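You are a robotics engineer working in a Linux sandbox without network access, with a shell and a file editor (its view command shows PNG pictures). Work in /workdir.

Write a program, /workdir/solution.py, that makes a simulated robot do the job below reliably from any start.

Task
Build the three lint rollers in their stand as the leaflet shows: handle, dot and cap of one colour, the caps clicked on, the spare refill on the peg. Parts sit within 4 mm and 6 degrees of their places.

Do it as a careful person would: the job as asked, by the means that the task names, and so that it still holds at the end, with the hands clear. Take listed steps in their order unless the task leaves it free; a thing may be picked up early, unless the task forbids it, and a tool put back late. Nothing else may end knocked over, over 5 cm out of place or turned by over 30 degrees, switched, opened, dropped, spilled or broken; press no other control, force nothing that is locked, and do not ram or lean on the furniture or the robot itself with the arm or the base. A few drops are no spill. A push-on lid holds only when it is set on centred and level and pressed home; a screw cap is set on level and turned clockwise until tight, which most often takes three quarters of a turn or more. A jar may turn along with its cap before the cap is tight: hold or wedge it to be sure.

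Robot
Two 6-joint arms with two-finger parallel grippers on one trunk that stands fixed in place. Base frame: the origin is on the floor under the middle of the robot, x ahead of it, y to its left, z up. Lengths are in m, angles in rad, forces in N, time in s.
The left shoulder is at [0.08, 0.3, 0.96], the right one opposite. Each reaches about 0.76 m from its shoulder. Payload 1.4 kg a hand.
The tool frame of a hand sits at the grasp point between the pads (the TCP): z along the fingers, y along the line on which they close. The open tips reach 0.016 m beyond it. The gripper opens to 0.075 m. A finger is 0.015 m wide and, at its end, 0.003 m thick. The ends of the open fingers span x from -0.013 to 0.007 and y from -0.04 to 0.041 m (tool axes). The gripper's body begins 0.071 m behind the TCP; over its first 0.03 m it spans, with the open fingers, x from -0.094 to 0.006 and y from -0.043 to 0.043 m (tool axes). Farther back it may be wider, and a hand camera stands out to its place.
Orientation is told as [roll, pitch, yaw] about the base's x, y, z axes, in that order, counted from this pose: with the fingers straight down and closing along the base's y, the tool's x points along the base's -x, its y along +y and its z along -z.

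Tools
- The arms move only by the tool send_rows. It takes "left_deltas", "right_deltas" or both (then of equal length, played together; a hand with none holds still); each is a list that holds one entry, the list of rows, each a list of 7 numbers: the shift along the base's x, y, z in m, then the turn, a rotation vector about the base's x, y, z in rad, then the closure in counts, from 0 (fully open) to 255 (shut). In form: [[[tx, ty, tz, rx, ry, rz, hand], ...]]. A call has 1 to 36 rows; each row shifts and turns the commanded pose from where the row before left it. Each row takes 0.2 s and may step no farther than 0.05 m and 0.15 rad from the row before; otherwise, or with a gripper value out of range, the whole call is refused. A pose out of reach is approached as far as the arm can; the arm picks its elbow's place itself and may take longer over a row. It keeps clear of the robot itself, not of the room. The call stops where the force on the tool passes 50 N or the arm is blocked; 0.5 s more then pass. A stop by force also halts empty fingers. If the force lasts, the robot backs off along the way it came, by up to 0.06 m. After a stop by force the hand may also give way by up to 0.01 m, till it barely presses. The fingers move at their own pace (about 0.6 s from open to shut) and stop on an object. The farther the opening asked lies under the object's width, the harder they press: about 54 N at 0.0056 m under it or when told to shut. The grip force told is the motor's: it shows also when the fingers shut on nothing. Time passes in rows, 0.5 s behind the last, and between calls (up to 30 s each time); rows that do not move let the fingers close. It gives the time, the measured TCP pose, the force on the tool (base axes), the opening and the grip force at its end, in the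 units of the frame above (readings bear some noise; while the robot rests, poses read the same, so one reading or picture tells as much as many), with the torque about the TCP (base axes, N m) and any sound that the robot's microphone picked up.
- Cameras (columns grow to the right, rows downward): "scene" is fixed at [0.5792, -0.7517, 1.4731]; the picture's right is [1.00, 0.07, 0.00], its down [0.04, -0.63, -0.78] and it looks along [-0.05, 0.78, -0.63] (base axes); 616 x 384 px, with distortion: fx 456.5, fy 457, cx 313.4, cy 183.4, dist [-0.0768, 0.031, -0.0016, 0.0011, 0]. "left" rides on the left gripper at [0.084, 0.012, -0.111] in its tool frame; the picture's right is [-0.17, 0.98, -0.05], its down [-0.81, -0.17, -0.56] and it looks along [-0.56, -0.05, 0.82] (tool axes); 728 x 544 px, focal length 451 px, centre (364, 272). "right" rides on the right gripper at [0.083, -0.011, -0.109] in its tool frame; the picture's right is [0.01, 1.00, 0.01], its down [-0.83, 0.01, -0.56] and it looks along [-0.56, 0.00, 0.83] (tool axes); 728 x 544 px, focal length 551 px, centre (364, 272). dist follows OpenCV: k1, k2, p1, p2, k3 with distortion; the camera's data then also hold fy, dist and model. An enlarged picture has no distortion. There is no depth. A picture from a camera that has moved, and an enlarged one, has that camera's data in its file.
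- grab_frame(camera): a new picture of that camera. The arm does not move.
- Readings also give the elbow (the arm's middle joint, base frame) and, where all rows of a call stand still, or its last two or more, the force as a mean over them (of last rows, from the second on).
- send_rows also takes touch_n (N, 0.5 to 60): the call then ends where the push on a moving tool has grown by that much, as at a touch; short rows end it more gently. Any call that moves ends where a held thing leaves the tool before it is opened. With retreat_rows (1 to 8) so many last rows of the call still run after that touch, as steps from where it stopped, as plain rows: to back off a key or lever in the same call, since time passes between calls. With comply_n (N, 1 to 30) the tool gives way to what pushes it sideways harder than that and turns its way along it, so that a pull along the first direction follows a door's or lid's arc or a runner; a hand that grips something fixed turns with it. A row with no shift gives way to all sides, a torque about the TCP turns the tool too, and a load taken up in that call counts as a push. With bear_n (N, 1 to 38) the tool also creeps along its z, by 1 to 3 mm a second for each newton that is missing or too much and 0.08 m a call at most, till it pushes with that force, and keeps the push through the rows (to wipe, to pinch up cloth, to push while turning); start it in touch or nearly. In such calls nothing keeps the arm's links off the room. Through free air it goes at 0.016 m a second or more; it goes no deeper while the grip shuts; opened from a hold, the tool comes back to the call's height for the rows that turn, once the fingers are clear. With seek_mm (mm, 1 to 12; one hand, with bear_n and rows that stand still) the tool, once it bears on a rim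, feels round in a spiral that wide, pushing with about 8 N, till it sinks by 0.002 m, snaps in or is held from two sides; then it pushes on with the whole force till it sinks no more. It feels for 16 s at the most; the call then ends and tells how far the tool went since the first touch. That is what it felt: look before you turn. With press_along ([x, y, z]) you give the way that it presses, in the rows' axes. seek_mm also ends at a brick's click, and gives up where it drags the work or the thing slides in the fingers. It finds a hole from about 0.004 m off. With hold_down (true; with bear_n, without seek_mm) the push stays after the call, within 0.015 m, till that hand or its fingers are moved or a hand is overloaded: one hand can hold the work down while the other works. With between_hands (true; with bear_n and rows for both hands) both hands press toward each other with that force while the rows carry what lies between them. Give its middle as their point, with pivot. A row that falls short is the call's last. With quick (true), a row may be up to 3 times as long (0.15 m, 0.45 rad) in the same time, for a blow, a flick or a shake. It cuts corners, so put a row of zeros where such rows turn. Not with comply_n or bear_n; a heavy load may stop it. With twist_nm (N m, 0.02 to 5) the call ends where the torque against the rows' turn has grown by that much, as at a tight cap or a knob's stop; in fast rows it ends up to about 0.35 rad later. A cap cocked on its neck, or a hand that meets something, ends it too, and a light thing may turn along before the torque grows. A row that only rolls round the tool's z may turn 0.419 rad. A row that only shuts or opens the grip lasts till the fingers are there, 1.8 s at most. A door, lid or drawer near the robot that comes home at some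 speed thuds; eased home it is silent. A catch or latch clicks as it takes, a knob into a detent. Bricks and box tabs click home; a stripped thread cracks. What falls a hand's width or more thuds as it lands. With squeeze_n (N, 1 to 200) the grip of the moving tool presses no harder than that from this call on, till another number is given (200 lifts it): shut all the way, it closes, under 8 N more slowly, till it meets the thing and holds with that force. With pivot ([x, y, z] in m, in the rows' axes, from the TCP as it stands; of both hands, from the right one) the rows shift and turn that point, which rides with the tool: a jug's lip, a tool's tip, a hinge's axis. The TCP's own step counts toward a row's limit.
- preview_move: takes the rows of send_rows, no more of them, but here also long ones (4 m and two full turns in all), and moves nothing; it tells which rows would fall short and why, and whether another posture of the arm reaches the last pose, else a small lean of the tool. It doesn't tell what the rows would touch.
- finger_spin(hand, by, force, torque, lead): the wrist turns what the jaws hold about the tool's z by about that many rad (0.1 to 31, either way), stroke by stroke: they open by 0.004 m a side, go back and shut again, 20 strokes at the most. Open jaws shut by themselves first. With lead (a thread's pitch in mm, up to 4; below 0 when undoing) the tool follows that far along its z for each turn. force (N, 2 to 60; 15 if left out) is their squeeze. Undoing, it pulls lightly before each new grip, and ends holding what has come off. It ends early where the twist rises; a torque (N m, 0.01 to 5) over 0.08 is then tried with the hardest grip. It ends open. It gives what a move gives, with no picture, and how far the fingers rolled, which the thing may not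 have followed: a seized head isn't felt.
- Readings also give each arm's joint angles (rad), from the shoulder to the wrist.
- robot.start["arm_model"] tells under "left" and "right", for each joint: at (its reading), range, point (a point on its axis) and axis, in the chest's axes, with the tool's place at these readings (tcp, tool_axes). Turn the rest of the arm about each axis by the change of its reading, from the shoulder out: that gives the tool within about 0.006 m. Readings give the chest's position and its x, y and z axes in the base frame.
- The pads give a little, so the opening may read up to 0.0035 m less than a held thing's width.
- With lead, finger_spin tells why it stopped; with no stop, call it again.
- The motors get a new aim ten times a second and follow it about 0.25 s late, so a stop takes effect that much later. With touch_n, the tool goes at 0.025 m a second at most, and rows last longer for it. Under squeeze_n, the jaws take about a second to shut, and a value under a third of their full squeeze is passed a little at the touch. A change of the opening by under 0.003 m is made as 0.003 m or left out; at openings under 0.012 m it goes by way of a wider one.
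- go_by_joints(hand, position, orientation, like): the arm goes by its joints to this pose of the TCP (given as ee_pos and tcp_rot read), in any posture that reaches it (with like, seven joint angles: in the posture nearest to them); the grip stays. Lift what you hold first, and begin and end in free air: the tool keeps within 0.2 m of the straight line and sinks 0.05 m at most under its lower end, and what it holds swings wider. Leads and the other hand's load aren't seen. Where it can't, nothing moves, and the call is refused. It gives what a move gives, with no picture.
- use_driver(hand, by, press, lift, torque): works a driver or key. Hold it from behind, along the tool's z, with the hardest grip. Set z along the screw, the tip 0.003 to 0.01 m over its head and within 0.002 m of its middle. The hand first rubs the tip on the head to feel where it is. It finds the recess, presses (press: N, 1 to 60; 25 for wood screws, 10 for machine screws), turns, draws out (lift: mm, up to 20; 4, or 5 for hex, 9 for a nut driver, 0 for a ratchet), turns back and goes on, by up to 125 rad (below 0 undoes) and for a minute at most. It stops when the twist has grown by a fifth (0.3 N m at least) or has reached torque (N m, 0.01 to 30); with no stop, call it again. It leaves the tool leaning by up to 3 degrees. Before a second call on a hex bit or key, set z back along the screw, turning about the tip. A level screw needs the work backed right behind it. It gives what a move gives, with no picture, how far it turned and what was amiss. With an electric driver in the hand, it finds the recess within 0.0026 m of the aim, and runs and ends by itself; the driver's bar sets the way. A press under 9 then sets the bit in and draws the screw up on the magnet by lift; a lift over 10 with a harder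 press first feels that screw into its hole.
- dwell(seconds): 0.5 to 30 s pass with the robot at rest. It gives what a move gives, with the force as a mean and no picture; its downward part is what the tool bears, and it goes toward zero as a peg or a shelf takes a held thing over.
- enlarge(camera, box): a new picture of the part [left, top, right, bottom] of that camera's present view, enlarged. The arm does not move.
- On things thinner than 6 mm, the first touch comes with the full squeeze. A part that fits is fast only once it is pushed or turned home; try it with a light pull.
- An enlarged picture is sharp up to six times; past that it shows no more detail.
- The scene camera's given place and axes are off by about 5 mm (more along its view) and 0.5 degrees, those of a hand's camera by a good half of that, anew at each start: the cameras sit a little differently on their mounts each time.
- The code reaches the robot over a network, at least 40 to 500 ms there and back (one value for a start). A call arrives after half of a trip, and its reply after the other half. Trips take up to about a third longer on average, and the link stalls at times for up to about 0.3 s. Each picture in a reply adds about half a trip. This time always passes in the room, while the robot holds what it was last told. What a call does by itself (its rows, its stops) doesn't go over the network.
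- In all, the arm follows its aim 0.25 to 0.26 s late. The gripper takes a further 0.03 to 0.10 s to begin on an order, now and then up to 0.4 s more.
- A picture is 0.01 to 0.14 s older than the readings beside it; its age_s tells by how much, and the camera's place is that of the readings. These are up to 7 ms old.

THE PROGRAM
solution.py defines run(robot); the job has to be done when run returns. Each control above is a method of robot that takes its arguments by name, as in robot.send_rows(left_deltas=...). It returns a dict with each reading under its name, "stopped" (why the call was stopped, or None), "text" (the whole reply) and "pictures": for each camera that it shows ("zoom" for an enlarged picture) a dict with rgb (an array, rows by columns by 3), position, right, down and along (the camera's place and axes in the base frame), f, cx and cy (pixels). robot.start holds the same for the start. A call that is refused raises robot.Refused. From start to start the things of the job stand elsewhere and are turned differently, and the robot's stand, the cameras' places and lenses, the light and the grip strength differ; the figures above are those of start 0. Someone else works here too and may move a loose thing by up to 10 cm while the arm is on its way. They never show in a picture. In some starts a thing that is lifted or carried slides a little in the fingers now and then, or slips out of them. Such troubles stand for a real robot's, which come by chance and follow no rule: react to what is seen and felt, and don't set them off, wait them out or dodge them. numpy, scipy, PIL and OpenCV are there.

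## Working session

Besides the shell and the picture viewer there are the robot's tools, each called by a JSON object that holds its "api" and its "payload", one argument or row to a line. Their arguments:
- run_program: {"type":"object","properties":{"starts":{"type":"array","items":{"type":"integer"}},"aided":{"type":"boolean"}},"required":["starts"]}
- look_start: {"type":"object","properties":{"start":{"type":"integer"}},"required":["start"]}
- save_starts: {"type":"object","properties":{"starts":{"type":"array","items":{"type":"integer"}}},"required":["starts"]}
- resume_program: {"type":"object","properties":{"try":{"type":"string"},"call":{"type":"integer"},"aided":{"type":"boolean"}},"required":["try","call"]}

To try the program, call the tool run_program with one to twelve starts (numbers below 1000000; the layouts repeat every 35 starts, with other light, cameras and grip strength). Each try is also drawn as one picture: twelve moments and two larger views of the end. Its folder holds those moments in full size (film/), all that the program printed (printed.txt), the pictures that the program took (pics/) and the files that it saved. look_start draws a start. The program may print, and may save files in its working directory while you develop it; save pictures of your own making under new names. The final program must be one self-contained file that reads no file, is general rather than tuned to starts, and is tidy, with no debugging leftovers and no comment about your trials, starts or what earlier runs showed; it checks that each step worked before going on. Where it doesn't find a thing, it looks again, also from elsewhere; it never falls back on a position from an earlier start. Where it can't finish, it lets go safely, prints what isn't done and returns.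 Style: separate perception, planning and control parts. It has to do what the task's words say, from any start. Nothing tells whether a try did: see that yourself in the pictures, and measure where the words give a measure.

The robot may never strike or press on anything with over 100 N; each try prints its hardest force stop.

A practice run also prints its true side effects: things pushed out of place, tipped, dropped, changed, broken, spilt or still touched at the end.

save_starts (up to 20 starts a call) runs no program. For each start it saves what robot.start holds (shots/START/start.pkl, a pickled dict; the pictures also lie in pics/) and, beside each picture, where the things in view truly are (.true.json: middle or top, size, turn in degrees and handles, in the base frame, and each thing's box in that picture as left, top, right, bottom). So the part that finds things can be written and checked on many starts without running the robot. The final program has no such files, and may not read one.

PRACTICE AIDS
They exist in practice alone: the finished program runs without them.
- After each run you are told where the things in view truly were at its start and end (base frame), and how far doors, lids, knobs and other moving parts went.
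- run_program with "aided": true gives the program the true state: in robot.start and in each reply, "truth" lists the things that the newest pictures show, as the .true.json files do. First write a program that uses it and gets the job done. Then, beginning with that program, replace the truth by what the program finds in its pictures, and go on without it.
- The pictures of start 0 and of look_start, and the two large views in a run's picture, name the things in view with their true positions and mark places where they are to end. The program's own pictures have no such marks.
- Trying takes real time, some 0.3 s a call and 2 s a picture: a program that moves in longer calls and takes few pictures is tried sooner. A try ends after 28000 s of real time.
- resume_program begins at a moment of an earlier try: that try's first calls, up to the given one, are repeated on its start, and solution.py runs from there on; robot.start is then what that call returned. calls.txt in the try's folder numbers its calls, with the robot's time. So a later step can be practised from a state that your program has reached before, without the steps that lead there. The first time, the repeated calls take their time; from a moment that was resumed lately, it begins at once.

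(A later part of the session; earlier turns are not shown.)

```bash
cd /workdir; cat dev/src/c_vision.py
```

```text
# ======================================================================================================
# Perception: pictures
# ======================================================================================================

def sample(image, pixels):
    return cv2.remap(image, pixels.astype(np.float32), None, cv2.INTER_LINEAR, borderMode=cv2.BORDER_CONSTANT)


class Picture:
    """An undistorted picture, with the camera's and the arms' places when it was taken."""

    def __init__(self, world, camera, data):
        self.camera, self.rgb = camera, np.asarray(data["rgb"], np.uint8)
        self.focal, self.centre = data["f"], np.array([data["cx"], data["cy"]]) - 0.5
        if data.get("dist") is not None:
            lens, ideal = (np.array([[self.focal, 0, self.centre[0]], [0, focal, self.centre[1]], [0, 0, 1]])
                           for focal in (data.get("fy", self.focal), self.focal))
            self.rgb = cv2.undistort(self.rgb, lens, np.array(data["dist"]), None, ideal)
        self.size = np.array(self.rgb.shape[1::-1])
        self.logs = np.log(cv2.GaussianBlur(self.rgb.astype(np.float32), (0, 0), 0.7) + 25)
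        self.fields = {}
        self.locate(world)

    def locate(self, world):
        self.pose = world.camera(self.camera)
        self.eye = self.pose[:3, 3]
        self.hands = [(arm.tool(), arm.opening) for arm in world.arms.values()]
        self.balls = np.concatenate([arm.balls(arm.joints, hand_balls(0, arm.bracket)[2 * len(FINGER_BALLS):])
                                     for side, arm in world.arms.items() if side != self.camera])

    def project(self, points):
        """Pixels, depths, and whether each point is in the picture."""
        seen = local(self.pose, points)
        depth = np.maximum(seen[..., 2], 1e-3)
        pixels = self.focal * seen[..., :2] / depth[..., None] + self.centre
        return pixels, depth, (depth > 0.03) & np.all((pixels > 4) & (pixels < self.size - 5), axis=-1)

    def rays(self, pixels):
        return np.c_[(pixels - self.centre) / self.focal, np.ones(len(pixels))] @ self.pose[:3, :3].T

    def robot_hides(self, points):
        rays, centres = points - self.eye, self.balls[:, :3] - self.eye
        along = (unit(rays) @ centres.T).clip(0, length(rays)[:, None])
        hidden = (length(centres - along[..., None] * unit(rays)[:, None]) < self.balls[:, 3] + 0.003).any(axis=1)
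        for tool, opening in self.hands:
            hidden |= hand_hides(local(tool, self.eye), local(tool, points), opening, 0.002)
        return hidden

    def edge_match(self, pixels, normals, level):
        """From 1 for a clear edge across each normal to -1 for one along it, with 2 ** level pixels of blur."""
        if level not in self.fields:
            image = self.logs - 0.6 * self.logs.mean(axis=2, keepdims=True)
            for _ in range(level):
                image = cv2.pyrDown(image)
            gx, gy = cv2.Scharr(image, -1, 1, 0) / 32, cv2.Scharr(image, -1, 0, 1) / 32
            xx, yy, xy = ((a * b).sum(axis=2) for a, b in ((gx, gx), (gy, gy), (gx, gy)))
            self.fields[level] = np.dstack([xx - yy, 2 * xy]) / (xx + yy + 0.018 ** 2)[..., None]
        found, (nx, ny) = sample(self.fields[level], pixels / 2 ** level), np.moveaxis(normals, -1, 0)
        return found[..., 0] * (nx * nx - ny * ny) + found[..., 1] * 2 * nx * ny

    def nearest_edges(self, pixels, normals, reach):
        """Offset and contrast of the likeliest edge along each normal."""
        steps = np.arange(-np.ceil(reach) - 2, np.ceil(reach) + 2.1, 0.5)
        line = pixels[:, None] + steps[:, None] * normals[:, None]
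        colours = np.mean([np.exp(sample(self.logs, line + k * normals[:, None, ::-1] * [-1, 1]))
                           for k in (-1.5, 0, 1.5)], axis=0)
        change = colours[:, 2:] - colours[:, :-2]
        change = length(change - 0.5 * change.mean(axis=2, keepdims=True))
        before, middle, after = change[:, :-2], change[:, 1:-1], change[:, 2:]
        contrast = np.where((middle >= before) & (middle > after), middle / colours[:, 2:-2].mean(axis=2), 0)
        offsets = steps[2:-2] + (0.25 * (before - after) / np.minimum(before - 2 * middle + after, -1e-6)).clip(-1, 1)
        best = np.arange(len(pixels)), (contrast / (contrast + 0.06) * np.exp(-(offsets / reach) ** 2)).argmax(axis=1)
        return offsets[best], contrast[best]


class Outline:
    """The lines that a shape at some place makes in a picture.

    They move with eight numbers: the shape's twist, a change of its scale and a swelling in pixels.
    """

    def __init__(self, picture, shape, place, scale, screens=None, spacing=5):
        eye = local(place, picture.eye) / scale
        step = max(0.0015, spacing * length(eye) / picture.focal)
        points, tangents, normals = np.concatenate([surface.contour(eye, step) for surface in shape.surfaces], axis=1)
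        keep = ~np.any([surface.hides(eye, points + 2e-4 * normals) for surface in shape.surfaces], axis=0)
        levers, tangents, normals = (vectors[keep] @ place[:3, :3].T for vectors in (points * scale, tangents, normals))
        pixels, depths, keep = picture.project(place[:3, 3] + levers)
        if screens is None:
            keep[:] = True
        else:
            points = place[:3, 3] + levers + 5e-4 * normals
            keep &= ~picture.robot_hides(points)
            for other, frame in screens:
                for surface in other.surfaces:
                    keep &= ~surface.hides(local(frame, picture.eye) / scale, local(frame, points) / scale)
        self.share = keep.mean()
        self.levers, self.pixels = levers[keep], pixels[keep]
        axes = picture.pose[:3, :3].T
        flow = (picture.focal * axes[:2] - (self.pixels - picture.centre)[..., None] * axes[2]) / depths[keep, None, None]
        across = unit(np.einsum("nij,nj->ni", flow, tangents[keep]))[:, ::-1] * [1, -1]
        self.normals = across * np.where(np.einsum("ni,nij,nj->n", across, flow, normals[keep]) < 0, -1, 1)[:, None]
        self.is_rim = abs(np.sum(normals[keep] * unit(picture.eye - place[:3, 3] - self.levers), axis=1)) < 0.2
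        self.motion = np.dstack([flow, np.cross(self.levers[:, None], flow),
                                 np.einsum("nij,nj->ni", flow, self.levers / scale), self.normals])
        self.slopes = np.einsum("ni,nij->nj", self.normals, self.motion)

    def __len__(self):
        return len(self.pixels)


@dataclass
class Sighting:
    """A fitted outline as a measurement of its eight numbers (see World.update)."""
    information: np.ndarray
    pull: np.ndarray
    quality: float  # the part of the outline that lies on edges
    share: float  # the part of the outline that is in view
    colour: np.ndarray

    def posterior(self, covariance):
        covariance = np.linalg.solve(np.eye(8) + covariance @ self.information, covariance)
        return covariance @ self.pull, covariance

    def blurred(self, noise):
        factor = np.linalg.inv(np.eye(8) + self.information @ noise)
        return replace(self, information=factor @ self.information, pull=factor @ self.pull)

    def evidence(self, covariance):
        return (self.pull @ self.posterior(covariance)[0]
                - np.linalg.slogdet(np.eye(8) + covariance @ self.information)[1]) / 2


def coarse_fit(picture, outline, covariance):
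    """The likeliest move of the outline, by random search from blurred to sharp edges."""
    random, pick = np.random.default_rng(0), slice(None, None, 1 + len(outline) // 90)
    pixels, normals, motion = outline.pixels[pick], outline.normals[pick], outline.motion[pick]
    metric, precision = outline.slopes.T @ outline.slopes / len(outline), np.linalg.inv(covariance)
    top = int(np.clip(np.log2(np.sqrt(np.trace(metric @ covariance))) - 0.5, 1, 3))
    moves, proposal = np.zeros((1, 8)), 1.5 * covariance
    for level in [top, *range(top, 0, -1), 1, 0]:
        steps = random.normal(size=(1500 if len(moves) == 1 else 400, 8)) @ np.linalg.cholesky(proposal).T
        moves = np.r_[moves, np.resize(moves, steps.shape) + steps * random.uniform(0.2, 1, (len(steps), 1))]
        match = picture.edge_match(pixels + np.tensordot(moves, motion, (1, 2)), normals, level).mean(axis=1)
        moves = moves[np.argsort(0.004 * np.sum(moves @ precision * moves, axis=1) - match)[:20]]
        proposal = np.linalg.inv(3 * precision + metric / (0.5 * 2 ** level) ** 2)
    return moves[0]


MODEL_NOISE = np.diag(np.r_[spread(0.2, 0.15), 0.004, 0.4] ** 2)
FEWEST_POINTS = 14


def fine_fit(picture, shape, place, scale, covariance, screens, move):
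    """Draws the outline, moved by so much, onto the nearest edges."""
    for reach in (4, 2.5, 1.5):
        outline = Outline(picture, shape, nudged(place, move[:6]), scale + move[6], screens)
        if len(outline) < FEWEST_POINTS:
            return None
        pixels = outline.pixels + move[7] * outline.normals
        offsets, contrast = picture.nearest_edges(pixels, outline.normals, reach)
        match = picture.edge_match((pixels + offsets[:, None] * outline.normals)[None], outline.normals, 0)[0]
        targets = offsets + outline.slopes @ move
        for tolerance in reach * np.array([0.7, 0.5, 0.35, 0.35]):
            near = 1 / (1 + ((targets - outline.slopes @ move) / tolerance) ** 2) ** 2
            weights = near * (match > 0) * contrast ** 2 / (contrast ** 2 + 0.04 ** 2) / 0.5 ** 2
            information, pull = outline.slopes.T * weights @ outline.slopes, outline.slopes.T * weights @ targets
            move = np.linalg.solve(np.linalg.inv(covariance) + information, pull)
    quality = np.mean((abs(targets - outline.slopes @ move) < 1) & (match > 0.15))
    inner = (pixels - 2.2 * outline.normals)[outline.is_rim if outline.is_rim.sum() > 5 else slice(None)]
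    colour = np.median(sample(picture.rgb, inner[None])[0], axis=0)
    return Sighting(information, pull, quality, outline.share, colour).blurred(MODEL_NOISE)


def fit(picture, shape, place, scale, covariance, screens):
    """Fits the shape at this place or, failing that, near it. None if too little of it would be in view."""
    covariance = covariance + MODEL_NOISE
    outline = Outline(picture, shape, place, scale, screens)
    if len(outline) < FEWEST_POINTS or outline.share < 0.15:
        return None
    sightings = [fine_fit(picture, shape, place, scale, covariance, screens, np.zeros(8))]
    if not sightings[0] or sightings[0].quality < 0.9:
        sightings.append(fine_fit(picture, shape, place, scale, covariance, screens,
                                  coarse_fit(picture, outline, covariance)))
    return max(filter(None, sightings), key=lambda found: found.quality + 0.04 * (found is sightings[0]), default=None)


def screens_for(world, picture, place, shape, without=None):
    """The shapes and places of the bodies that may hide some of this one."""
    screens, towards = [], place[:3, 3] - picture.eye
    for body in world.present():
        frame = world.place(body)
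        other = frame[:3, 3] - picture.eye
        span = 1.2 * (shape.reach / length(towards) + body.shape.reach / length(other))
        if body is not without and angle_between(towards, other) < span:
            screens.append((body.shape, frame))
    return screens


def tint_of(colours):
    """The colour without its brightness."""
    logs = np.log(np.asarray(colours, np.float32) + 25)
    return logs - logs.mean(axis=-1, keepdims=True)


def may_be(kind, colours):
    """Whether a part of this kind can have these colours, under any light."""
    strength, brightness = length(tint_of(colours)), np.mean(colours, axis=-1)
    if kind in ("handle", "cap"):
        return (strength > 0.14) | (brightness < 90)
    return (strength < 0.32) & (brightness > 50 if kind == "refill" else brightness < 140)


def slack_of(body):
    """How far a body may have shifted unnoticed."""
    if body.kind == "stand":
        return spread((3, 3, 0.3), (0.1, 0.1, 1))
    return spread(4, 5) if isinstance(body.carrier, Arm) else spread(2, 2)


def is_in_view(world, picture, body):
    """False for a body that is outside the picture, and for a drum that is inside its refill."""
    if body.kind == "drum" and isinstance(body.carrier, Body) and world.carried(body.carrier, "refill"):
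        return False
    pixel, depth, _ = picture.project(world.place(body)[:3, 3])
    return np.all(abs(pixel - picture.size / 2) < picture.size / 2 + picture.focal * body.shape.reach / depth)


def observe_body(world, picture, body):
    """Corrects the world by the body's outline in the picture. Tells whether it was seen."""
    place = world.place(body)
    matrix = np.zeros((8, len(world.covariance)))
    matrix[:6] = world.sensitivity(body, place[:3, 3]) - world.sensitivity(picture.camera, place[:3, 3])
    matrix[6, world.scale_slot] = 1
    unmoved, slack = matrix @ world.covariance @ matrix.T, matrix[:, body.slots] * slack_of(body)
    moved = unmoved + slack @ slack.T
    screens = screens_for(world, picture, place, body.shape, body)
    sighting = fit(picture, body.shape, place, world.scale, moved, screens)
    if sighting is None:
        return False
    is_near = body is world.stand or isinstance(body.carrier, Arm) and body.carrier.side == picture.camera
    is_plain = sighting.share > (0.3 if is_near else 0.52)
    if sighting.quality < (0.6 if may_be(body.kind, sighting.colour) else 0.8):
        body.misses += is_plain
        return False
    if sighting.evidence(moved) > sighting.evidence(unmoved) + 2:
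        if not is_plain or sighting.quality < 0.72:
            return False
        world.loosen(body.slots, slack_of(body))
    world.update(matrix, sighting.information, sighting.pull)
    picture.locate(world)
    body.misses = 0
    body.tints.append(tint_of(sighting.colour))
    return True


def observe(world, picture):
    """Corrects the world by all that the picture shows, and returns the bodies that were seen."""
    bodies = [body for kind in ("stand", "handle", "refill", "drum", "cap") for body in world.present(kind)]
    return [body for body in bodies if is_in_view(world, picture, body) and observe_body(world, picture, body)]


def coloured_spots(picture):
    """Pixel and largest width of each small, strongly coloured oval."""
    spots = []
    strength = length(picture.logs - picture.logs.mean(axis=2, keepdims=True))
    for threshold in (0.6, 0.45, 0.33, 0.24, 0.17):
        for contour in cv2.findContours(np.uint8(strength > threshold), cv2.RETR_LIST, cv2.CHAIN_APPROX_NONE)[0]:
            area = -cv2.contourArea(contour, oriented=True)
            if 30 < area < 3000:
                centre, widths, _ = cv2.fitEllipse(contour)
                is_new = all(length(np.subtract(centre, spot[:2])) > 5 for spot in spots)
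                if is_new and area > 0.9 * np.pi / 4 * widths[0] * widths[1] and min(widths) > 0.3 * max(widths):
                    spots.append((*centre, max(widths)))
    return np.reshape(spots, (-1, 3))


def find_stand(world, picture):
    """The stand's pose as this picture alone tells it, from three evenly spaced dots in a row."""
    spots = coloured_spots(picture)
    rays = picture.rays(spots[:, :2])
    depths = 1 / np.maximum(-rays[:, 2], 0.1)
    points, widths = rays * depths[:, None], spots[:, 2] / picture.focal * depths
    best, shape, dots = (0.65, None), SHAPES["stand"], DOTS * MM * world.scale
    for first, last in itertools.permutations(range(len(spots)), 2):
        row, middle = points[first] - points[last], (points[first] + points[last]) / 2
        size = length(dots[0] - dots[2]) / length(row)
        between = length(points - middle).argmin()
        if size * length(points[between] - middle) < 0.005 and np.all(abs(size * widths[[first, between, last]] - 0.015) < 0.004):
            place = pose(picture.eye + size * middle, np.c_[np.cross(unit(row), Z), unit(row), Z]) @ pose(-dots[1])
            sighting = fit(picture, shape, place, world.scale, np.diag(np.r_[spread(3, 4), 0.01, 0] ** 2), [])
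            if sighting and sighting.quality > best[0]:
                best = sighting.quality, place
    return best[1]


def sight_stand(world, picture):
    """Brings the estimate near enough to the stand in this picture for its outline to be fitted."""
    place = find_stand(world, picture)
    if place is None:
        return False
    if world.stand is None:
        world.stand, world.board = world.add("stand", place, spread(60, (0.05, 0.05, 10))), place
    elif world.stand.misses and not world.searching:
        world.stand.pose = pose([*place[:2, 3], world.stand.pose[2, 3]], place[:3, :3])
        world.loosen(world.stand.slots, spread((20, 20, 0), (0, 0, 5)))
    for dot in DOTS[::2]:
        found, expected = transform(place, dot[None] * MM * world.scale)[0], world.on_stand(dot)
        across = aligned(picture.pose, unit(found - picture.eye))[:3, :2].T
        matrix = (world.sensitivity(world.stand, expected) - world.sensitivity(picture.camera, expected))[:3]
        found = transform(world.camera(picture.camera) @ invert(picture.pose), found[None])[0]
        world.assume(across @ matrix, across @ (found - expected), 0.003)
    picture.locate(world)
    return True


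def resting_ways(world, kind, fallen):
    """The axes and the height of the middle with which a part rests as it was set out, or when it has fallen."""
    shape = SHAPES[kind]
    if kind == "handle":
        yaws, tilt, height = (range(0, 360, 6), 82, 22.8 * MM) if fallen else (range(-15, 16, 5), 90, 24.5 * MM)
    elif not fallen:
        yaws, tilt, height = [0], 0, shape.top
    else:
        yaws, tilt, height = ([0], 180, shape.top) if kind == "cap" else (range(0, 180, 10), 90, shape.radius)
    return [world.board[:3, :3] @ rotation(yaw * DEG * Z) @ rotation(tilt * DEG * Y) for yaw in yaws], height * world.scale


def candidates(world, pictures, kind, fallen):
    """Places on the table where the part's outline best meets edges in all the pictures."""
    shape, (ways, height) = SHAPES[kind], resting_ways(world, kind, fallen)
    step = 0.004 if len(ways) == 1 else 0.006
    cells = np.mgrid[-0.042:0.042:step, -0.042:0.042:step, 0:1].reshape(3, -1).T
    scored = []
    for tile in np.mgrid[-0.22:0.3:0.084, -0.52:0.5:0.084, 0:1].reshape(3, -1).T:
        centres = transform(world.board, tile + cells)
        centres[:, 2] = world.support_height(centres) + height
        views, votes = [], 0
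        for picture in pictures:
            pixels, _, shown = picture.project(centres)
            if shown.any():
                shown &= ~picture.robot_hides(centres)
                views.append((picture, shown))
                votes += shown * (may_be(kind, sample(picture.rgb, pixels[None])[0]) - 0.3)
        chosen = np.flatnonzero(votes > 0)
        for axes in ways if len(chosen) else ():
            total, weight = np.zeros(len(chosen)), 1.5
            for picture, shown in views:
                if shown[chosen].any():
                    outline = Outline(picture, shape, pose(centres[chosen].mean(axis=0), axes), world.scale, spacing=8)
                    pixels, _, inside = picture.project(centres[chosen, None] + outline.levers)
                    total += shown[chosen] * (inside * picture.edge_match(pixels, outline.normals, 2)).mean(axis=1)
                    weight += shown[chosen] * inside.mean(axis=1)
            scored += [(score, centre, axes) for score, centre in zip(total / weight, centres[chosen]) if score > 0.1]
    places = []
    for _, centre, axes in sorted(scored, key=lambda entry: -entry[0])[:3000]:
        if len(places) < 16 and all(length(place[:3, 3] - centre) > 0.018 for place in places):
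            places.append(pose(centre, axes))
    return places


def confirm(world, pictures, kind, place):
    """Fits a candidate to all the pictures. Gives its place and tints, or None if they do not show such a part."""
    shape, camera_doubt = SHAPES[kind], np.diag(np.r_[spread(1.2, 0.3), 0.005, 0] ** 2)
    screens = {picture: screens_for(world, picture, place, shape) for picture in pictures}
    shares = {picture: Outline(picture, shape, place, world.scale, screens[picture]).share for picture in pictures}
    covariance, votes, tints = np.diag(np.r_[spread((5, 5, 3), 6), 0, 0] ** 2), 0, []
    for picture in sorted(pictures, key=shares.get, reverse=True)[:7]:
        sighting = fit(picture, shape, place, world.scale, covariance + camera_doubt, screens[picture])
        if sighting and sighting.quality > 0.7 and may_be(kind, sighting.colour):
            move, covariance = sighting.blurred(camera_doubt).posterior(covariance)
            place, votes = nudged(place, move[:6]), votes + sighting.share
            tints.append(tint_of(sighting.colour))
        elif sighting:
            votes -= sighting.share * (0.7 if sighting.quality < 0.55 else 0.2)
        if votes < -1.5:
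            break
    return (place, tints) if votes > 1.2 else None


def is_taken(world, kind, place):
    """Whether a known body is in the way of a part at this place."""
    axis = transform(place, np.outer(np.linspace(-0.7, 0.7, 9) * SHAPES[kind].top, Z))
    for body in world.present():
        points = local(world.place(body), axis)[:, None] / world.scale
        x, y, bottom, top, radius = body.shape.hull.T
        near = np.hypot(points[..., 0] - x, points[..., 1] - y) < radius + SHAPES[kind].hull[:, 4].min() / 2
        if (near & (points[..., 2] > bottom) & (points[..., 2] < top)).any():
            return True
    return False


KIT = {"refill": 4, "drum": 3, "handle": 3, "cap": 3}


def missing_kinds(world):
    return [kind for kind, count in KIT.items() if len(world.present(kind)) < count]


def find_parts(world, pictures):
    """Adds the missing parts that the pictures show."""
    for fallen in (False, True):
        pending = [(kind, place) for kind in missing_kinds(world) for place in candidates(world, pictures, kind, fallen)]
        for kind, place in 2 * pending:  # a part may pass only when it is known what hides some of it
            if kind in missing_kinds(world) and not is_taken(world, kind, place):
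                found = confirm(world, pictures, kind, place)
                if found and not is_taken(world, kind, found[0]):
                    world.add(kind, found[0], spread(1.5, 1)).tints = found[1]


def dot_tints(world, picture):
    """The tints of those of the stand's dots that the picture shows."""
    dots = np.array([world.on_stand(dot) for dot in DOTS])
    pixels, _, shown = picture.project(dots)
    tints = tint_of(sample(picture.rgb, pixels[None])[0])
    return {dot: tints[dot] for dot in np.flatnonzero(shown & ~picture.robot_hides(dots))}


def parts_by_dot(world, kind, dots):
    """Shares out the known parts of a kind among the dots, given by their tints, so that the colours agree best."""
    parts = world.present(kind)
    misfit = [[length(np.mean(part.tints, axis=0) - np.mean(dot, axis=0)) ** 2 for dot in dots] for part in parts]
    order = min(itertools.permutations(range(len(dots)), len(parts)),
                key=lambda order: sum(row[dot] for row, dot in zip(misfit, order)))
    return dict(zip(order, parts))
```

```bash
cd /workdir; cat dev/src/d_planning.py
```

```text
# ======================================================================================================
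# Planning
# ======================================================================================================

FAR = 0.03  # clearances beyond this do not matter


class Solids:
    """Things to keep clear of. Each is a box with rounded upright edges and a padding."""

    def __init__(self):
        self.items = []

    def add(self, frame, half, radius=0.0, padding=0.0):
        extent = abs(frame[:3, :3]) @ (half + radius * (X + Y)) + padding + FAR
        self.items.append((frame, half, radius, padding, frame[:3, 3] - extent, frame[:3, 3] + extent))

    def add_box(self, frame, low, high):
        self.add(frame @ pose(np.add(low, high) / 2), np.subtract(high, low) / 2)

    def add_hull(self, frame, hull):
        for x, y, bottom, top, radius in hull:
            self.add(frame @ pose((x, y, (bottom + top) / 2)), (top - bottom) / 2 * Z, radius)
        return self

    def add_balls(self, balls):
        for ball in balls:
            self.add(pose(ball[:3]), np.zeros(3), padding=ball[3])
        return self

    def clearance(self, balls):
        """The least gap for each set of balls."""
        flat = np.ascontiguousarray(balls.reshape(-1, 4).T)
        gaps = np.full(flat.shape[1], FAR)
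        lows, highs = flat[:3] - flat[3], flat[:3] + flat[3]
        lowest, highest = lows.min(axis=1, initial=np.inf), highs.max(axis=1, initial=-np.inf)
        for frame, half, radius, padding, low, high in self.items:
            if (highest < low).any() or (lowest > high).any():
                continue
            near = np.flatnonzero(((highs > low[:, None]) & (lows < high[:, None])).all(axis=0))
            if len(near):
                out = abs(local(frame, flat[:3, near].T)) - half
                side = length(np.maximum(out[:, :2], 0)) + np.minimum(out[:, :2].max(axis=1), 0) - radius
                gap = np.hypot(side.clip(0), out[:, 2].clip(0)) + np.maximum(side, out[:, 2]).clip(None, 0)
                gaps[near] = np.minimum(gaps[near], gap - padding - flat[3, near])
        return gaps.reshape(balls.shape[:-1]).min(axis=-1)


# In the board's frame: the handles' rests, and zones round the board in which other things stand.
RESTS = [(-0.049 + along, 0.178 + 0.072 * k, half_width) for k in range(3)
         for along, half_width in ((-0.067, 0.019), (0.083, 0.012))]
KEEP_OUT = [((0.14, -0.07, 0), (0.6, 0.6, 0.1)), ((0.17, -0.07, 0), (0.6, 0.6, 0.35)), ((-0.06, 0.40, 0), (0.2, 0.7, 0.09)),
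            ((0.21, -0.4, 0), (0.6, 0, 0.09)), ((-0.17, -0.7, 0), (0.2, -0.40, 0.04)), ((0.44, -1, 0), (0.6, 1, 1))]
TRUNK = [((-0.3, -0.45, 0), (0.2, 0.45, 0.89)), ((-0.3, -0.12, 0), (0.12, 0.12, 2))]


def surroundings(world, without=()):
    """Everything that is not in a hand."""
    solids = Solids()
    for low, high in TRUNK:
        solids.add_box(np.eye(4), low, high)
    if world.stand is None:
        lowest = min(arm.tool()[2, 3] for arm in world.arms.values())
        solids.add_box(np.eye(4), (0, -2, 0), (2, 2, min(lowest, TRUNK[0][1][2] + 0.05) - 0.05))
        return solids
    frame, scale = world.board, world.scale
    solids.add_box(frame, (-1, -2, -0.5), (1, 2, 0.1 if world.searching else -BOARD_THICKNESS))
    solids.add_box(frame, (*BOARD[0] * scale, -0.1), (*BOARD[1] * scale, 0))
    solids.add(world.stand.pose @ pose(PLATE.centre * scale), PLATE.half * scale)
    for x, y, half_width in np.array(RESTS) * scale:
        solids.add_box(frame, (x - 0.005, y - half_width, 0), (x + 0.005, y + half_width, 0.026 * scale))
    for low, high in KEEP_OUT:
        solids.add_box(frame, low, high)
    for body in world.present():
        if body not in without and not isinstance(body.carrier, Arm):
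            solids.add_hull(world.place(body), body.shape.hull * scale)
    return solids


def part_balls(hull):
    """Balls that cover a part's cylinders."""
    balls = []
    for _, _, bottom, top, radius in hull:
        if top - bottom > 6 * radius:
            balls.append(np.linspace((0, 0, bottom + radius / 2, radius), (0, 0, top - radius / 2, radius), 7))
        else:
            around = rotation(np.outer(np.arange(8) * np.pi / 4, Z)) @ X * (radius - 0.003)
            for height in np.linspace(bottom + 0.002, top - 0.002, 1 + int((top - bottom) / 0.03 + 0.7)):
                balls.append(np.c_[around + height * Z, np.full(8, 0.004)])
    return np.concatenate(balls)


def occupied(world, arm, q, opening=None, loaded=True):
    """Balls that fill the arm, its hand and what it holds in these postures."""
    hand = hand_balls(arm.opening if opening is None else opening, arm.bracket)
    for body in world.carried(arm) if loaded else ():
        hand = np.r_[hand, move_balls(body.pose, part_balls(body.shape.hull * world.scale))]
    return arm.balls(q, hand)


def envelope(world, arm, q):
    """A few large balls that contain the same."""
    hand = [(-0.01, 0, -0.015, 0.05), (-0.045, 0, -0.075, 0.072), (-0.044, 0, -0.16, 0.05),
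            (*arm.bracket[:3, 3], 0.04)]
    hand += [(*body.pose[:3, 3], body.shape.reach) for body in world.carried(arm)]
    return arm.balls(q, np.array(hand)).reshape(-1, 4)


def strain(arm, q):
    """A cost that grows toward the joints' ends, the straight elbow and the wrist's singular posture."""
    kinematics = arm.kinematics
    low, high = kinematics.low + [0, 0, 0, 0, 0.15, 0], kinematics.high - [0, 0, 0.3, 0, 0.15, 0]
    low[2] = kinematics.straight + 0.25
    room = np.nan_to_num(np.minimum(q - low, high - q))
    return np.where(room.min(axis=-1) > 0.05, 2 * np.exp(-room.clip(0) / 0.12).sum(axis=-1), np.inf)


def tightness(clearance):
    """A cost that grows as a gap closes."""
    return np.where(clearance > -0.003, 6 * np.maximum(1 - clearance / 0.012, 0) ** 3, np.inf)


@dataclass
class Grip:
    """A way to hold a part, whichever way round its axis the hand comes."""
    tool: np.ndarray  # in the part's frame
    width: float
    cost: float = 0.0
    margin: float = 0.0015  # that the open hand has to keep from the part


def grips_for(kind, scale):
    """Each grip has the part's axis cross a point of the pads at some height and pitch (lengths in mm)."""
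    grips, full_width = [], 2 * SHAPES[kind].radius / MM
    for pitch in np.arange(-180, 180, 3 if kind in ("handle", "cap") else 6) * DEG:
        if kind == "handle":  # by its rod
            choices = [((-2, 0, 5), height, 7.3, height / 80) for height in (15, 26, 42, 62)]
        elif kind == "cap" and np.sin(pitch) > 0.4:  # by its knob, with the tips just above its disc
            choices = [((0, 0, 12), -2 + 4 * np.sin(pitch) + 6 * abs(np.cos(pitch)), 24, 0)]
        elif kind == "cap":  # from its underside, by the rim
            choices = [((0, 0, 11), -6.3, full_width, 1)] if np.sin(pitch) < -0.6 else []
        else:
            awkward = min((pitch - 0.6) ** 2, 1)
            choices = [((-2, 0, 4), height, full_width, awkward + (height < 20) / 4) for height in (32, 14, -14, -32)]
        for crossing, height, width, cost in choices:
            tool = pose(height * scale * MM * Z, hand_axes(0.0, pitch)) @ pose(-np.array(crossing) * MM)
            grips.append(Grip(tool, width * scale * MM, cost))
    return grips


@dataclass
class Station:
    """A place where a part is taken or let go."""
    pose: np.ndarray
    height: float  # how far the hand has to rise to be free
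    releases: tuple = (0.0,)  # heights at which the part may be let go
    either_end: bool = False
    pressed: bool = False
    in_air: bool = False


def resting_station(body, place, either_end=False):
    if abs(place[2, 2]) < 0.7:
        level = unit(np.cross(Z, place[:3, 2]))
        return Station(pose(place[:3, 3], np.c_[np.cross(level, place[:3, 2]), level, place[:3, 2]]), 0.06)
    return Station(place, min(0.035 + 1.6 * body.shape.top, 0.11), either_end=either_end)


@dataclass(eq=False)
class Seat:
    """Where one part belongs. Lengths are in mm at the kit's nominal size."""
    name: str
    kind: str
    middle: np.ndarray  # of the seated part, in the frame of the stand or of its handle
    travel: float  # from the first touch till it is home
    dot: int = None  # whose colour the part has to have
    handle: "Seat" = None
    after: "Seat" = None
    part: Body = None
    tried: bool = False
    done: bool = False

    def base(self, world):
        return self.handle.part if self.handle else world.stand

    def place(self, world):
        return world.place(self.base(world)) @ pose(self.middle * MM * world.scale)

    def entry(self, world):
        """How high over its place the part first touches."""
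        return self.travel * MM * world.scale

    def mouth(self, world):
        """Where the part's lower end is then."""
        return (self.place(world) @ (0, 0, self.entry(world) - SHAPES[self.kind].top * world.scale, 1))[:3]

    def offset(self, world, body):
        """How far the part's lower end is beside and above its place."""
        place = invert(self.place(world)) @ world.place(body)
        end = place[:3, 3] + (Z - place[:3, 2] * np.sign(place[2, 2])) * body.shape.top * world.scale
        return length(end[:2]), end[2]

    def station(self, world):
        if self.kind == "handle":
            return Station(self.place(world), 0.1, (0.002, 0.01))
        if self.kind == "cap":
            return Station(self.place(world), 0.035, pressed=True)
        releases = (0.002, 0.012, 0.025, 0.045) if self.handle else (0.002, 0.012, 0.025)
        return Station(self.place(world), self.entry(world) + 0.022, releases, either_end=True)


def leaflet_steps():
    """The seats in the order in which the leaflet fills them."""
    handles, drums, refills, caps = [], [], [], []
    for dot, where in enumerate(("left", "middle", "right")):
        handle = Seat(f"the {where} handle", "handle", SOCKETS[dot] + (PLATE_TOP + 100) * Z, SOCKET_TOP - PLATE_TOP, dot)
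        handles.append(handle)
        drums.append(Seat(f"the {where} drum", "drum", (FLANGE_TOP + 48) * Z, 100 - FLANGE_TOP, None, handle, handle))
        refills.append(Seat(f"the {where} refill", "refill", (FLANGE_TOP + 48) * Z, 96, None, handle, drums[-1]))
        caps.append(Seat(f"the {where} cap", "cap", (107.7 - CAP_DEPTH) * Z, CAP_DEPTH, dot, handle, refills[-1]))
    spare = Seat("the spare refill", "refill", PEG + (PLATE_TOP + 48) * Z, PEG_TOP - PLATE_TOP)
    return handles + drums + refills + caps + [spare]


@dataclass
class Stroke:
    """How the hand comes down to a station and goes up again."""
    cost: float
    station: Station = None
    part: np.ndarray = None  # the station's pose, spun and turned over as the hand has the part
    up: np.ndarray = None
    release: float = 0.0
    opening: float = FULL_OPENING
    postures: np.ndarray = None  # from the lowest to the highest

    def part_at(self, place):
        """The part's planned pose, brought to a place that has been measured since."""
        axis = place[:3, 2] * np.sign(place[:3, 2] @ self.part[:3, 2])
        return aligned(pose(place[:3, 3], self.part[:3, :3]), axis)


SPINS = pose(axes=rotation(np.outer(np.arange(0, 360, 7.5) * DEG, Z)))
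FINGER_GAPS = {0.008: 0.0, 0.004: 2.5}  # between each open finger and the part, and the cost of each


def plan_strokes(world, arm, body, grips, station, solids):
    """For each grip, the best stroke at the station."""
    if not grips:
        return []
    parts = station.pose @ (np.r_[SPINS, END_OVER_END @ SPINS] if station.either_end else SPINS)
    tools = parts @ np.array([grip.tool for grip in grips])[:, None]
    ups = -tools[..., :3, 2] if station.in_air else unit(Z - tools[..., :3, 1] * tools[..., 2:3, 1])
    leans = (1 - ups[..., 2]) * (not station.in_air)
    levels = np.r_[station.releases, np.linspace(station.releases[-1], station.height, 4)[1:]]
    usable = (leans < 0.2) & np.isfinite(strain(arm, arm.solve(tools)))
    itself = Solids().add_hull(station.pose, body.shape.hull * world.scale)
    strokes = [Stroke(np.inf)] * len(grips)
    for index, (gap, gap_cost) in itertools.product(np.flatnonzero(usable.any(axis=1)), FINGER_GAPS.items()):
        if strokes[index].cost < gap_cost:
            continue
        opening = grips[index].width + 2 * gap
        part, tool, up, lean = (values[usable[index]] for values in (parts, tools[index], ups[index], leans[index]))
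        q = np.nan_to_num(arm.solve(shifted(tool[:, None], levels[:, None] * up[:, None])))
        balls = occupied(world, arm, q, opening, loaded=False)
        costs = gap_cost + strain(arm, q) + tightness(solids.clearance(balls))
        costs[itself.clearance(balls) < grips[index].margin] = np.inf
        costs = np.maximum.accumulate(costs[:, ::-1], axis=1)[:, ::-1][:, :len(station.releases)]
        costs += np.square(station.releases) / 0.025 ** 2
        costs += (10 * lean + 0.3 * (q[:, 0, 4] - np.pi / 2) ** 2 + 0.1 * q[:, 0, 5] ** 2)[:, None]
        if station.pressed:
            costs += 4 * length(tool[:, None, :2, 2]) ** 4
        best, release = np.unravel_index(costs.argmin(), costs.shape)
        if costs[best, release] < strokes[index].cost:
            strokes[index] = Stroke(costs[best, release], station, part[best], up[best], station.releases[release],
                                    opening, q[best])
    return strokes


@dataclass
class Carry:
    """One arm takes a part, unless it holds it already, and lets it go elsewhere."""
    cost: float
    body: Body = None
    arm: Arm = None
    grip: Grip = None
    take: Stroke = None
    put: Stroke = None


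def plan_takes(world, body, station, arms, solids):
    """All the ways to begin a carry at the station, or with the part in hand if there is no station."""
    if station is None:
        return [Carry(0.0, body, body.carrier, Grip(invert(body.pose), body.carrier.opening, margin=-0.004))]
    grips = grips_for(body.kind, world.scale)
    return [Carry(grip.cost + take.cost, body, arm, grip, take) for arm in arms
            for grip, take in zip(grips, plan_strokes(world, arm, body, grips, station, solids)) if take.cost < np.inf]


def plan_carry(world, body, takes, goal, solids):
    """The cheapest way to end one of these carries at the goal."""
    best = Carry(np.inf)
    for arm in world.arms.values():
        begun = [carry for carry in takes if carry.arm is arm and carry.cost < best.cost]
        for carry, put in zip(begun, plan_strokes(world, arm, body, [carry.grip for carry in begun], goal, solids)):
            if carry.cost + put.cost < best.cost:
                best = replace(carry, cost=carry.cost + put.cost, put=put)
    return best


def plan_takeover(world, body, station, goal, giver, posture):
    solids = surroundings(world, [body]).add_balls(occupied(world, giver, posture, 0.03, loaded=False))
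    takes = plan_takes(world, body, station, [world.other(giver)], solids)
    return plan_carry(world, body, takes, goal, surroundings(world, [body]))


def between_arms(world):
    return np.mean([arm.kinematics.points[1] for arm in world.arms.values()], axis=0) + (0.35, 0, 0.09)


def free_spots(world, body, solids):
    """Stations on the board where the part can be stood, those between the arms first."""
    grid = np.mgrid[tuple(slice(low + 0.035, high - 0.035, 0.01) for low, high in BOARD.T * world.scale)]
    spots = transform(world.board, np.pad(grid.reshape(2, -1).T, ((0, 0), (0, 1))))
    spots[:, 2] = world.support_height(spots)
    ring = np.r_[rotation(np.outer(np.arange(12) * np.pi / 6, Z)) @ X * 0.04, [np.zeros(3)]] + 0.015 * Z
    spots = spots[solids.clearance(np.pad(spots[:, None] + ring, ((0, 0), (0, 0), (0, 1)))) > 0.011]
    while len(spots) and body.kind != "handle":
        spot = spots[length(spots - between_arms(world)).argmin()]
        spots = spots[length(spots - spot) > 0.07]
        yield resting_station(body, pose(spot + body.shape.top * world.scale * Z), body.kind != "cap")


def passing_places(world):
    """Stations in the air where a part can go from hand to hand."""
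    for tilt, ahead in itertools.product((0, 45, -45, 90, -90, 135, -135, 180), (0.05, 0.12)):
        yield Station(pose(between_arms(world) + ahead * X, rotation(tilt * DEG * X)), 0.06, in_air=True)


REGRIP_COST = 3.0
GOOD_ENOUGH = 5.5


def plan_route(world, body, goal, regrip=True, ignored=()):
    """The first carry of the cheapest way to the goal, straight or with one change of grip."""
    solids = surroundings(world, [body, *ignored])
    held = isinstance(body.carrier, Arm)
    source = None if held else resting_station(body, world.place(body))
    arms = [body.carrier] if held else world.arms.values()
    takes = plan_takes(world, body, source, arms, solids)
    best = plan_carry(world, body, takes, goal, solids)
    spots = itertools.islice(free_spots(world, body, solids), 10)
    for station in itertools.chain(spots, passing_places(world)) if regrip else ():
        if best.cost < GOOD_ENOUGH:
            break
        first = plan_carry(world, body, takes, station, solids)
        first.cost += REGRIP_COST + station.in_air * (1 if body.kind == "handle" else 3)
        if first.cost < best.cost:
            if station.in_air:
                first.cost += plan_takeover(world, body, station, goal, first.arm, first.put.postures[0]).cost
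            else:
                retakes = plan_takes(world, body, station, world.arms.values(), solids)
                first.cost += plan_carry(world, body, retakes, goal, solids).cost
            best = min(best, first, key=lambda carry: carry.cost)
    return best


def plan_clearing(world, body, goal):
    """The route that the part would have but for its neighbours, and a carry that takes one of these away."""
    others = [other for other in world.carried(None) if other not in (body, world.stand)]
    route, best = plan_route(world, body, goal, ignored=others), Carry(np.inf)
    for other in others if route.arm else ():
        swept = occupied(world, route.arm, route.take.postures, route.take.opening)
        if Solids().add_hull(other.pose, other.shape.hull * world.scale).clearance(swept).min() < 0.005:
            solids = surroundings(world, [other])
            takes = plan_takes(world, other, resting_station(other, other.pose), world.arms.values(), solids)
            spots = [spot for spot in free_spots(world, other, solids) if length((spot.pose - body.pose)[:3, 3]) > 0.24]
            best = min([best] + [plan_carry(world, other, takes, spot, solids) for spot in spots[:5]],
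                       key=lambda carry: carry.cost)
    return route, best


def plan_parking(world, body, origin):
    """A carry that puts the held part down on a free spot, or else where it came from."""
    solids = surroundings(world, [body])
    takes = plan_takes(world, body, None, [body.carrier], solids)
    spots = itertools.islice(free_spots(world, body, solids), 20)
    carries = [plan_carry(world, body, takes, spot, solids) for spot in (*spots, origin)]
    return min(carries, key=lambda carry: carry.cost + REGRIP_COST * (carry is carries[-1]))


def plan_next(world, parts, goal):
    """The carry to do next so that one of these parts gets to the goal."""
    best = min((plan_route(world, part, goal, regrip=False) for part in parts), key=lambda carry: carry.cost)
    if best.cost > GOOD_ENOUGH:
        best = min((plan_route(world, part, goal) for part in parts), key=lambda carry: carry.cost)
    for part in parts:
        if best.cost > GOOD_ENOUGH + REGRIP_COST and part.carrier is None:
            route, clearing = plan_clearing(world, part, goal)
            if route.cost + clearing.cost + 1 < best.cost:
                return clearing
    if best.arm is None:  # lying parts roll aside when a finger comes between them
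        lying = [part for part in world.carried(None) if abs(part.pose[2, 2]) < 0.5]
        best = min((plan_route(world, part, goal, ignored=lying) for part in parts), key=lambda carry: carry.cost)
    return best


LEVERS = np.array([0.55, 0.55, 0.45, 0.28, 0.25, 0.15])  # how far each joint moves the hand per radian


def plan_path(world, arm, goal):
    """Postures that lead to the goal. Trees grow at random from both ends till they meet; then detours are cut."""
    other = world.other(arm)
    solids = surroundings(world).add_balls(occupied(world, other, other.joints) + [0, 0, 0, 0.008])
    ends = np.array([arm.joints, goal])
    gaps = solids.clearance(occupied(world, arm, ends))
    random = np.random.default_rng(0)

    def advance(a, b):
        """The farthest free posture on the way from a to b, and whether that is b."""
        q = np.linspace(a, b, 2 + int(length((b - a) * LEVERS) / 0.012))
        needed = (gaps - 0.3 * abs(gaps) - 0.002 + 0.1 * length((q[:, None] - ends) * LEVERS)).min(axis=1)
        blocked = np.flatnonzero(solids.clearance(occupied(world, arm, q)) < np.minimum(needed, 0.022))
        return (q[max(blocked[0] - 2, 0)], False) if len(blocked) else (b, True)

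    def extend(tree, target):
        branch = min(tree, key=lambda path: length((path[-1] - target) * LEVERS))
        tip, reached = advance(branch[-1], target)
        tree.append(branch + [tip])
        return reached

    trees = [[[q]] for q in ends]
    met = extend(trees[0], goal)
    for turn in range(600):
        if met:
            break
        root, share = ends[turn % 2], random.random() ** 2
        raised = shifted(arm.tool(root + share * (ends[1 - turn % 2] - root)), random.normal((-0.02, 0, 0.08), 0.04))
        target = arm.solve(raised) + random.normal(0, 0.4, 6) * turn / 600
        if np.isfinite(strain(arm, target)):
            extend(trees[turn % 2], target)
            met = extend(trees[1 - turn % 2], trees[turn % 2][-1][-1])
    if not met:
        return None
    nodes, path = trees[0][-1][1:] + trees[1][-1][::-1], [arm.joints]
    while nodes:
        farthest = next((k for k in reversed(range(len(nodes))) if advance(path[-1], nodes[k])[1]), 0)
        path, nodes = path + [nodes[farthest]], nodes[farthest + 1:]
    return path[1:]


def resting_posture(arm):
    """Drawn back and raised at the arm's own side."""
    return arm.solve(pose(arm.kinematics.points[1] + (0.27, 0, 0.13), hand_axes(0.0, 1.0)))


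CLEAR_OF_FINGERS = 0.18  # how far from a picture's middle a target is best seen


def plan_view(world, arm, target, turn, elevation, distance, roll=0.0, reserved=()):
    """A posture whose camera sees the target freely, as nearly as can be from the wished direction."""
    other, towards = world.other(arm), target - arm.kinematics.points[0]
    grid = np.meshgrid(np.arange(-120, 121, 12) * DEG, np.arange(10, 90, 10) * DEG, distance * np.array([0.75, 1, 1.3]),
                       (-0.12, 0, 0.2))
    headings, elevations, distances, nods = (values.ravel() for values in grid)
    eyes = target - distances[:, None] * hand_axes(headings, elevations)[..., 2]
    cameras = pose(eyes, hand_axes(headings, elevations + nods - CLEAR_OF_FINGERS) @ rotation((np.pi / 2 + roll) * Z))
    q = arm.solve(cameras @ invert(arm.mount))
    costs = (strain(arm, q) + 3 * (elevations - elevation) ** 2 + 6 * np.log(distances / distance) ** 2 + 8 * nods ** 2
             + 0.5 * length((q - arm.joints) * LEVERS))
    costs += 2 * wrapped(headings - np.arctan2(towards[1], towards[0]) - turn) ** 2
    order = np.argsort(costs)[:np.isfinite(costs).sum()]
    postures = np.array([other.joints, *reserved])
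    free = surroundings(world).add_balls(envelope(world, other, postures)).clearance(occupied(world, arm, q[order]))
    sight = np.linspace(eyes[order], target + 0.04 * unit(eyes[order] - target), 25, axis=1)
    screens = surroundings(world).add_balls(occupied(world, other, postures[-1], loaded=False))
    seen = screens.clearance(np.pad(sight, ((0, 0), (0, 0), (0, 1)))) > 0.008
    ranking = np.where(free > 0.025, costs[order] + 5 * ~seen, np.inf)
    return q[order[ranking.argmin()]] if np.isfinite(ranking).any() else None
```

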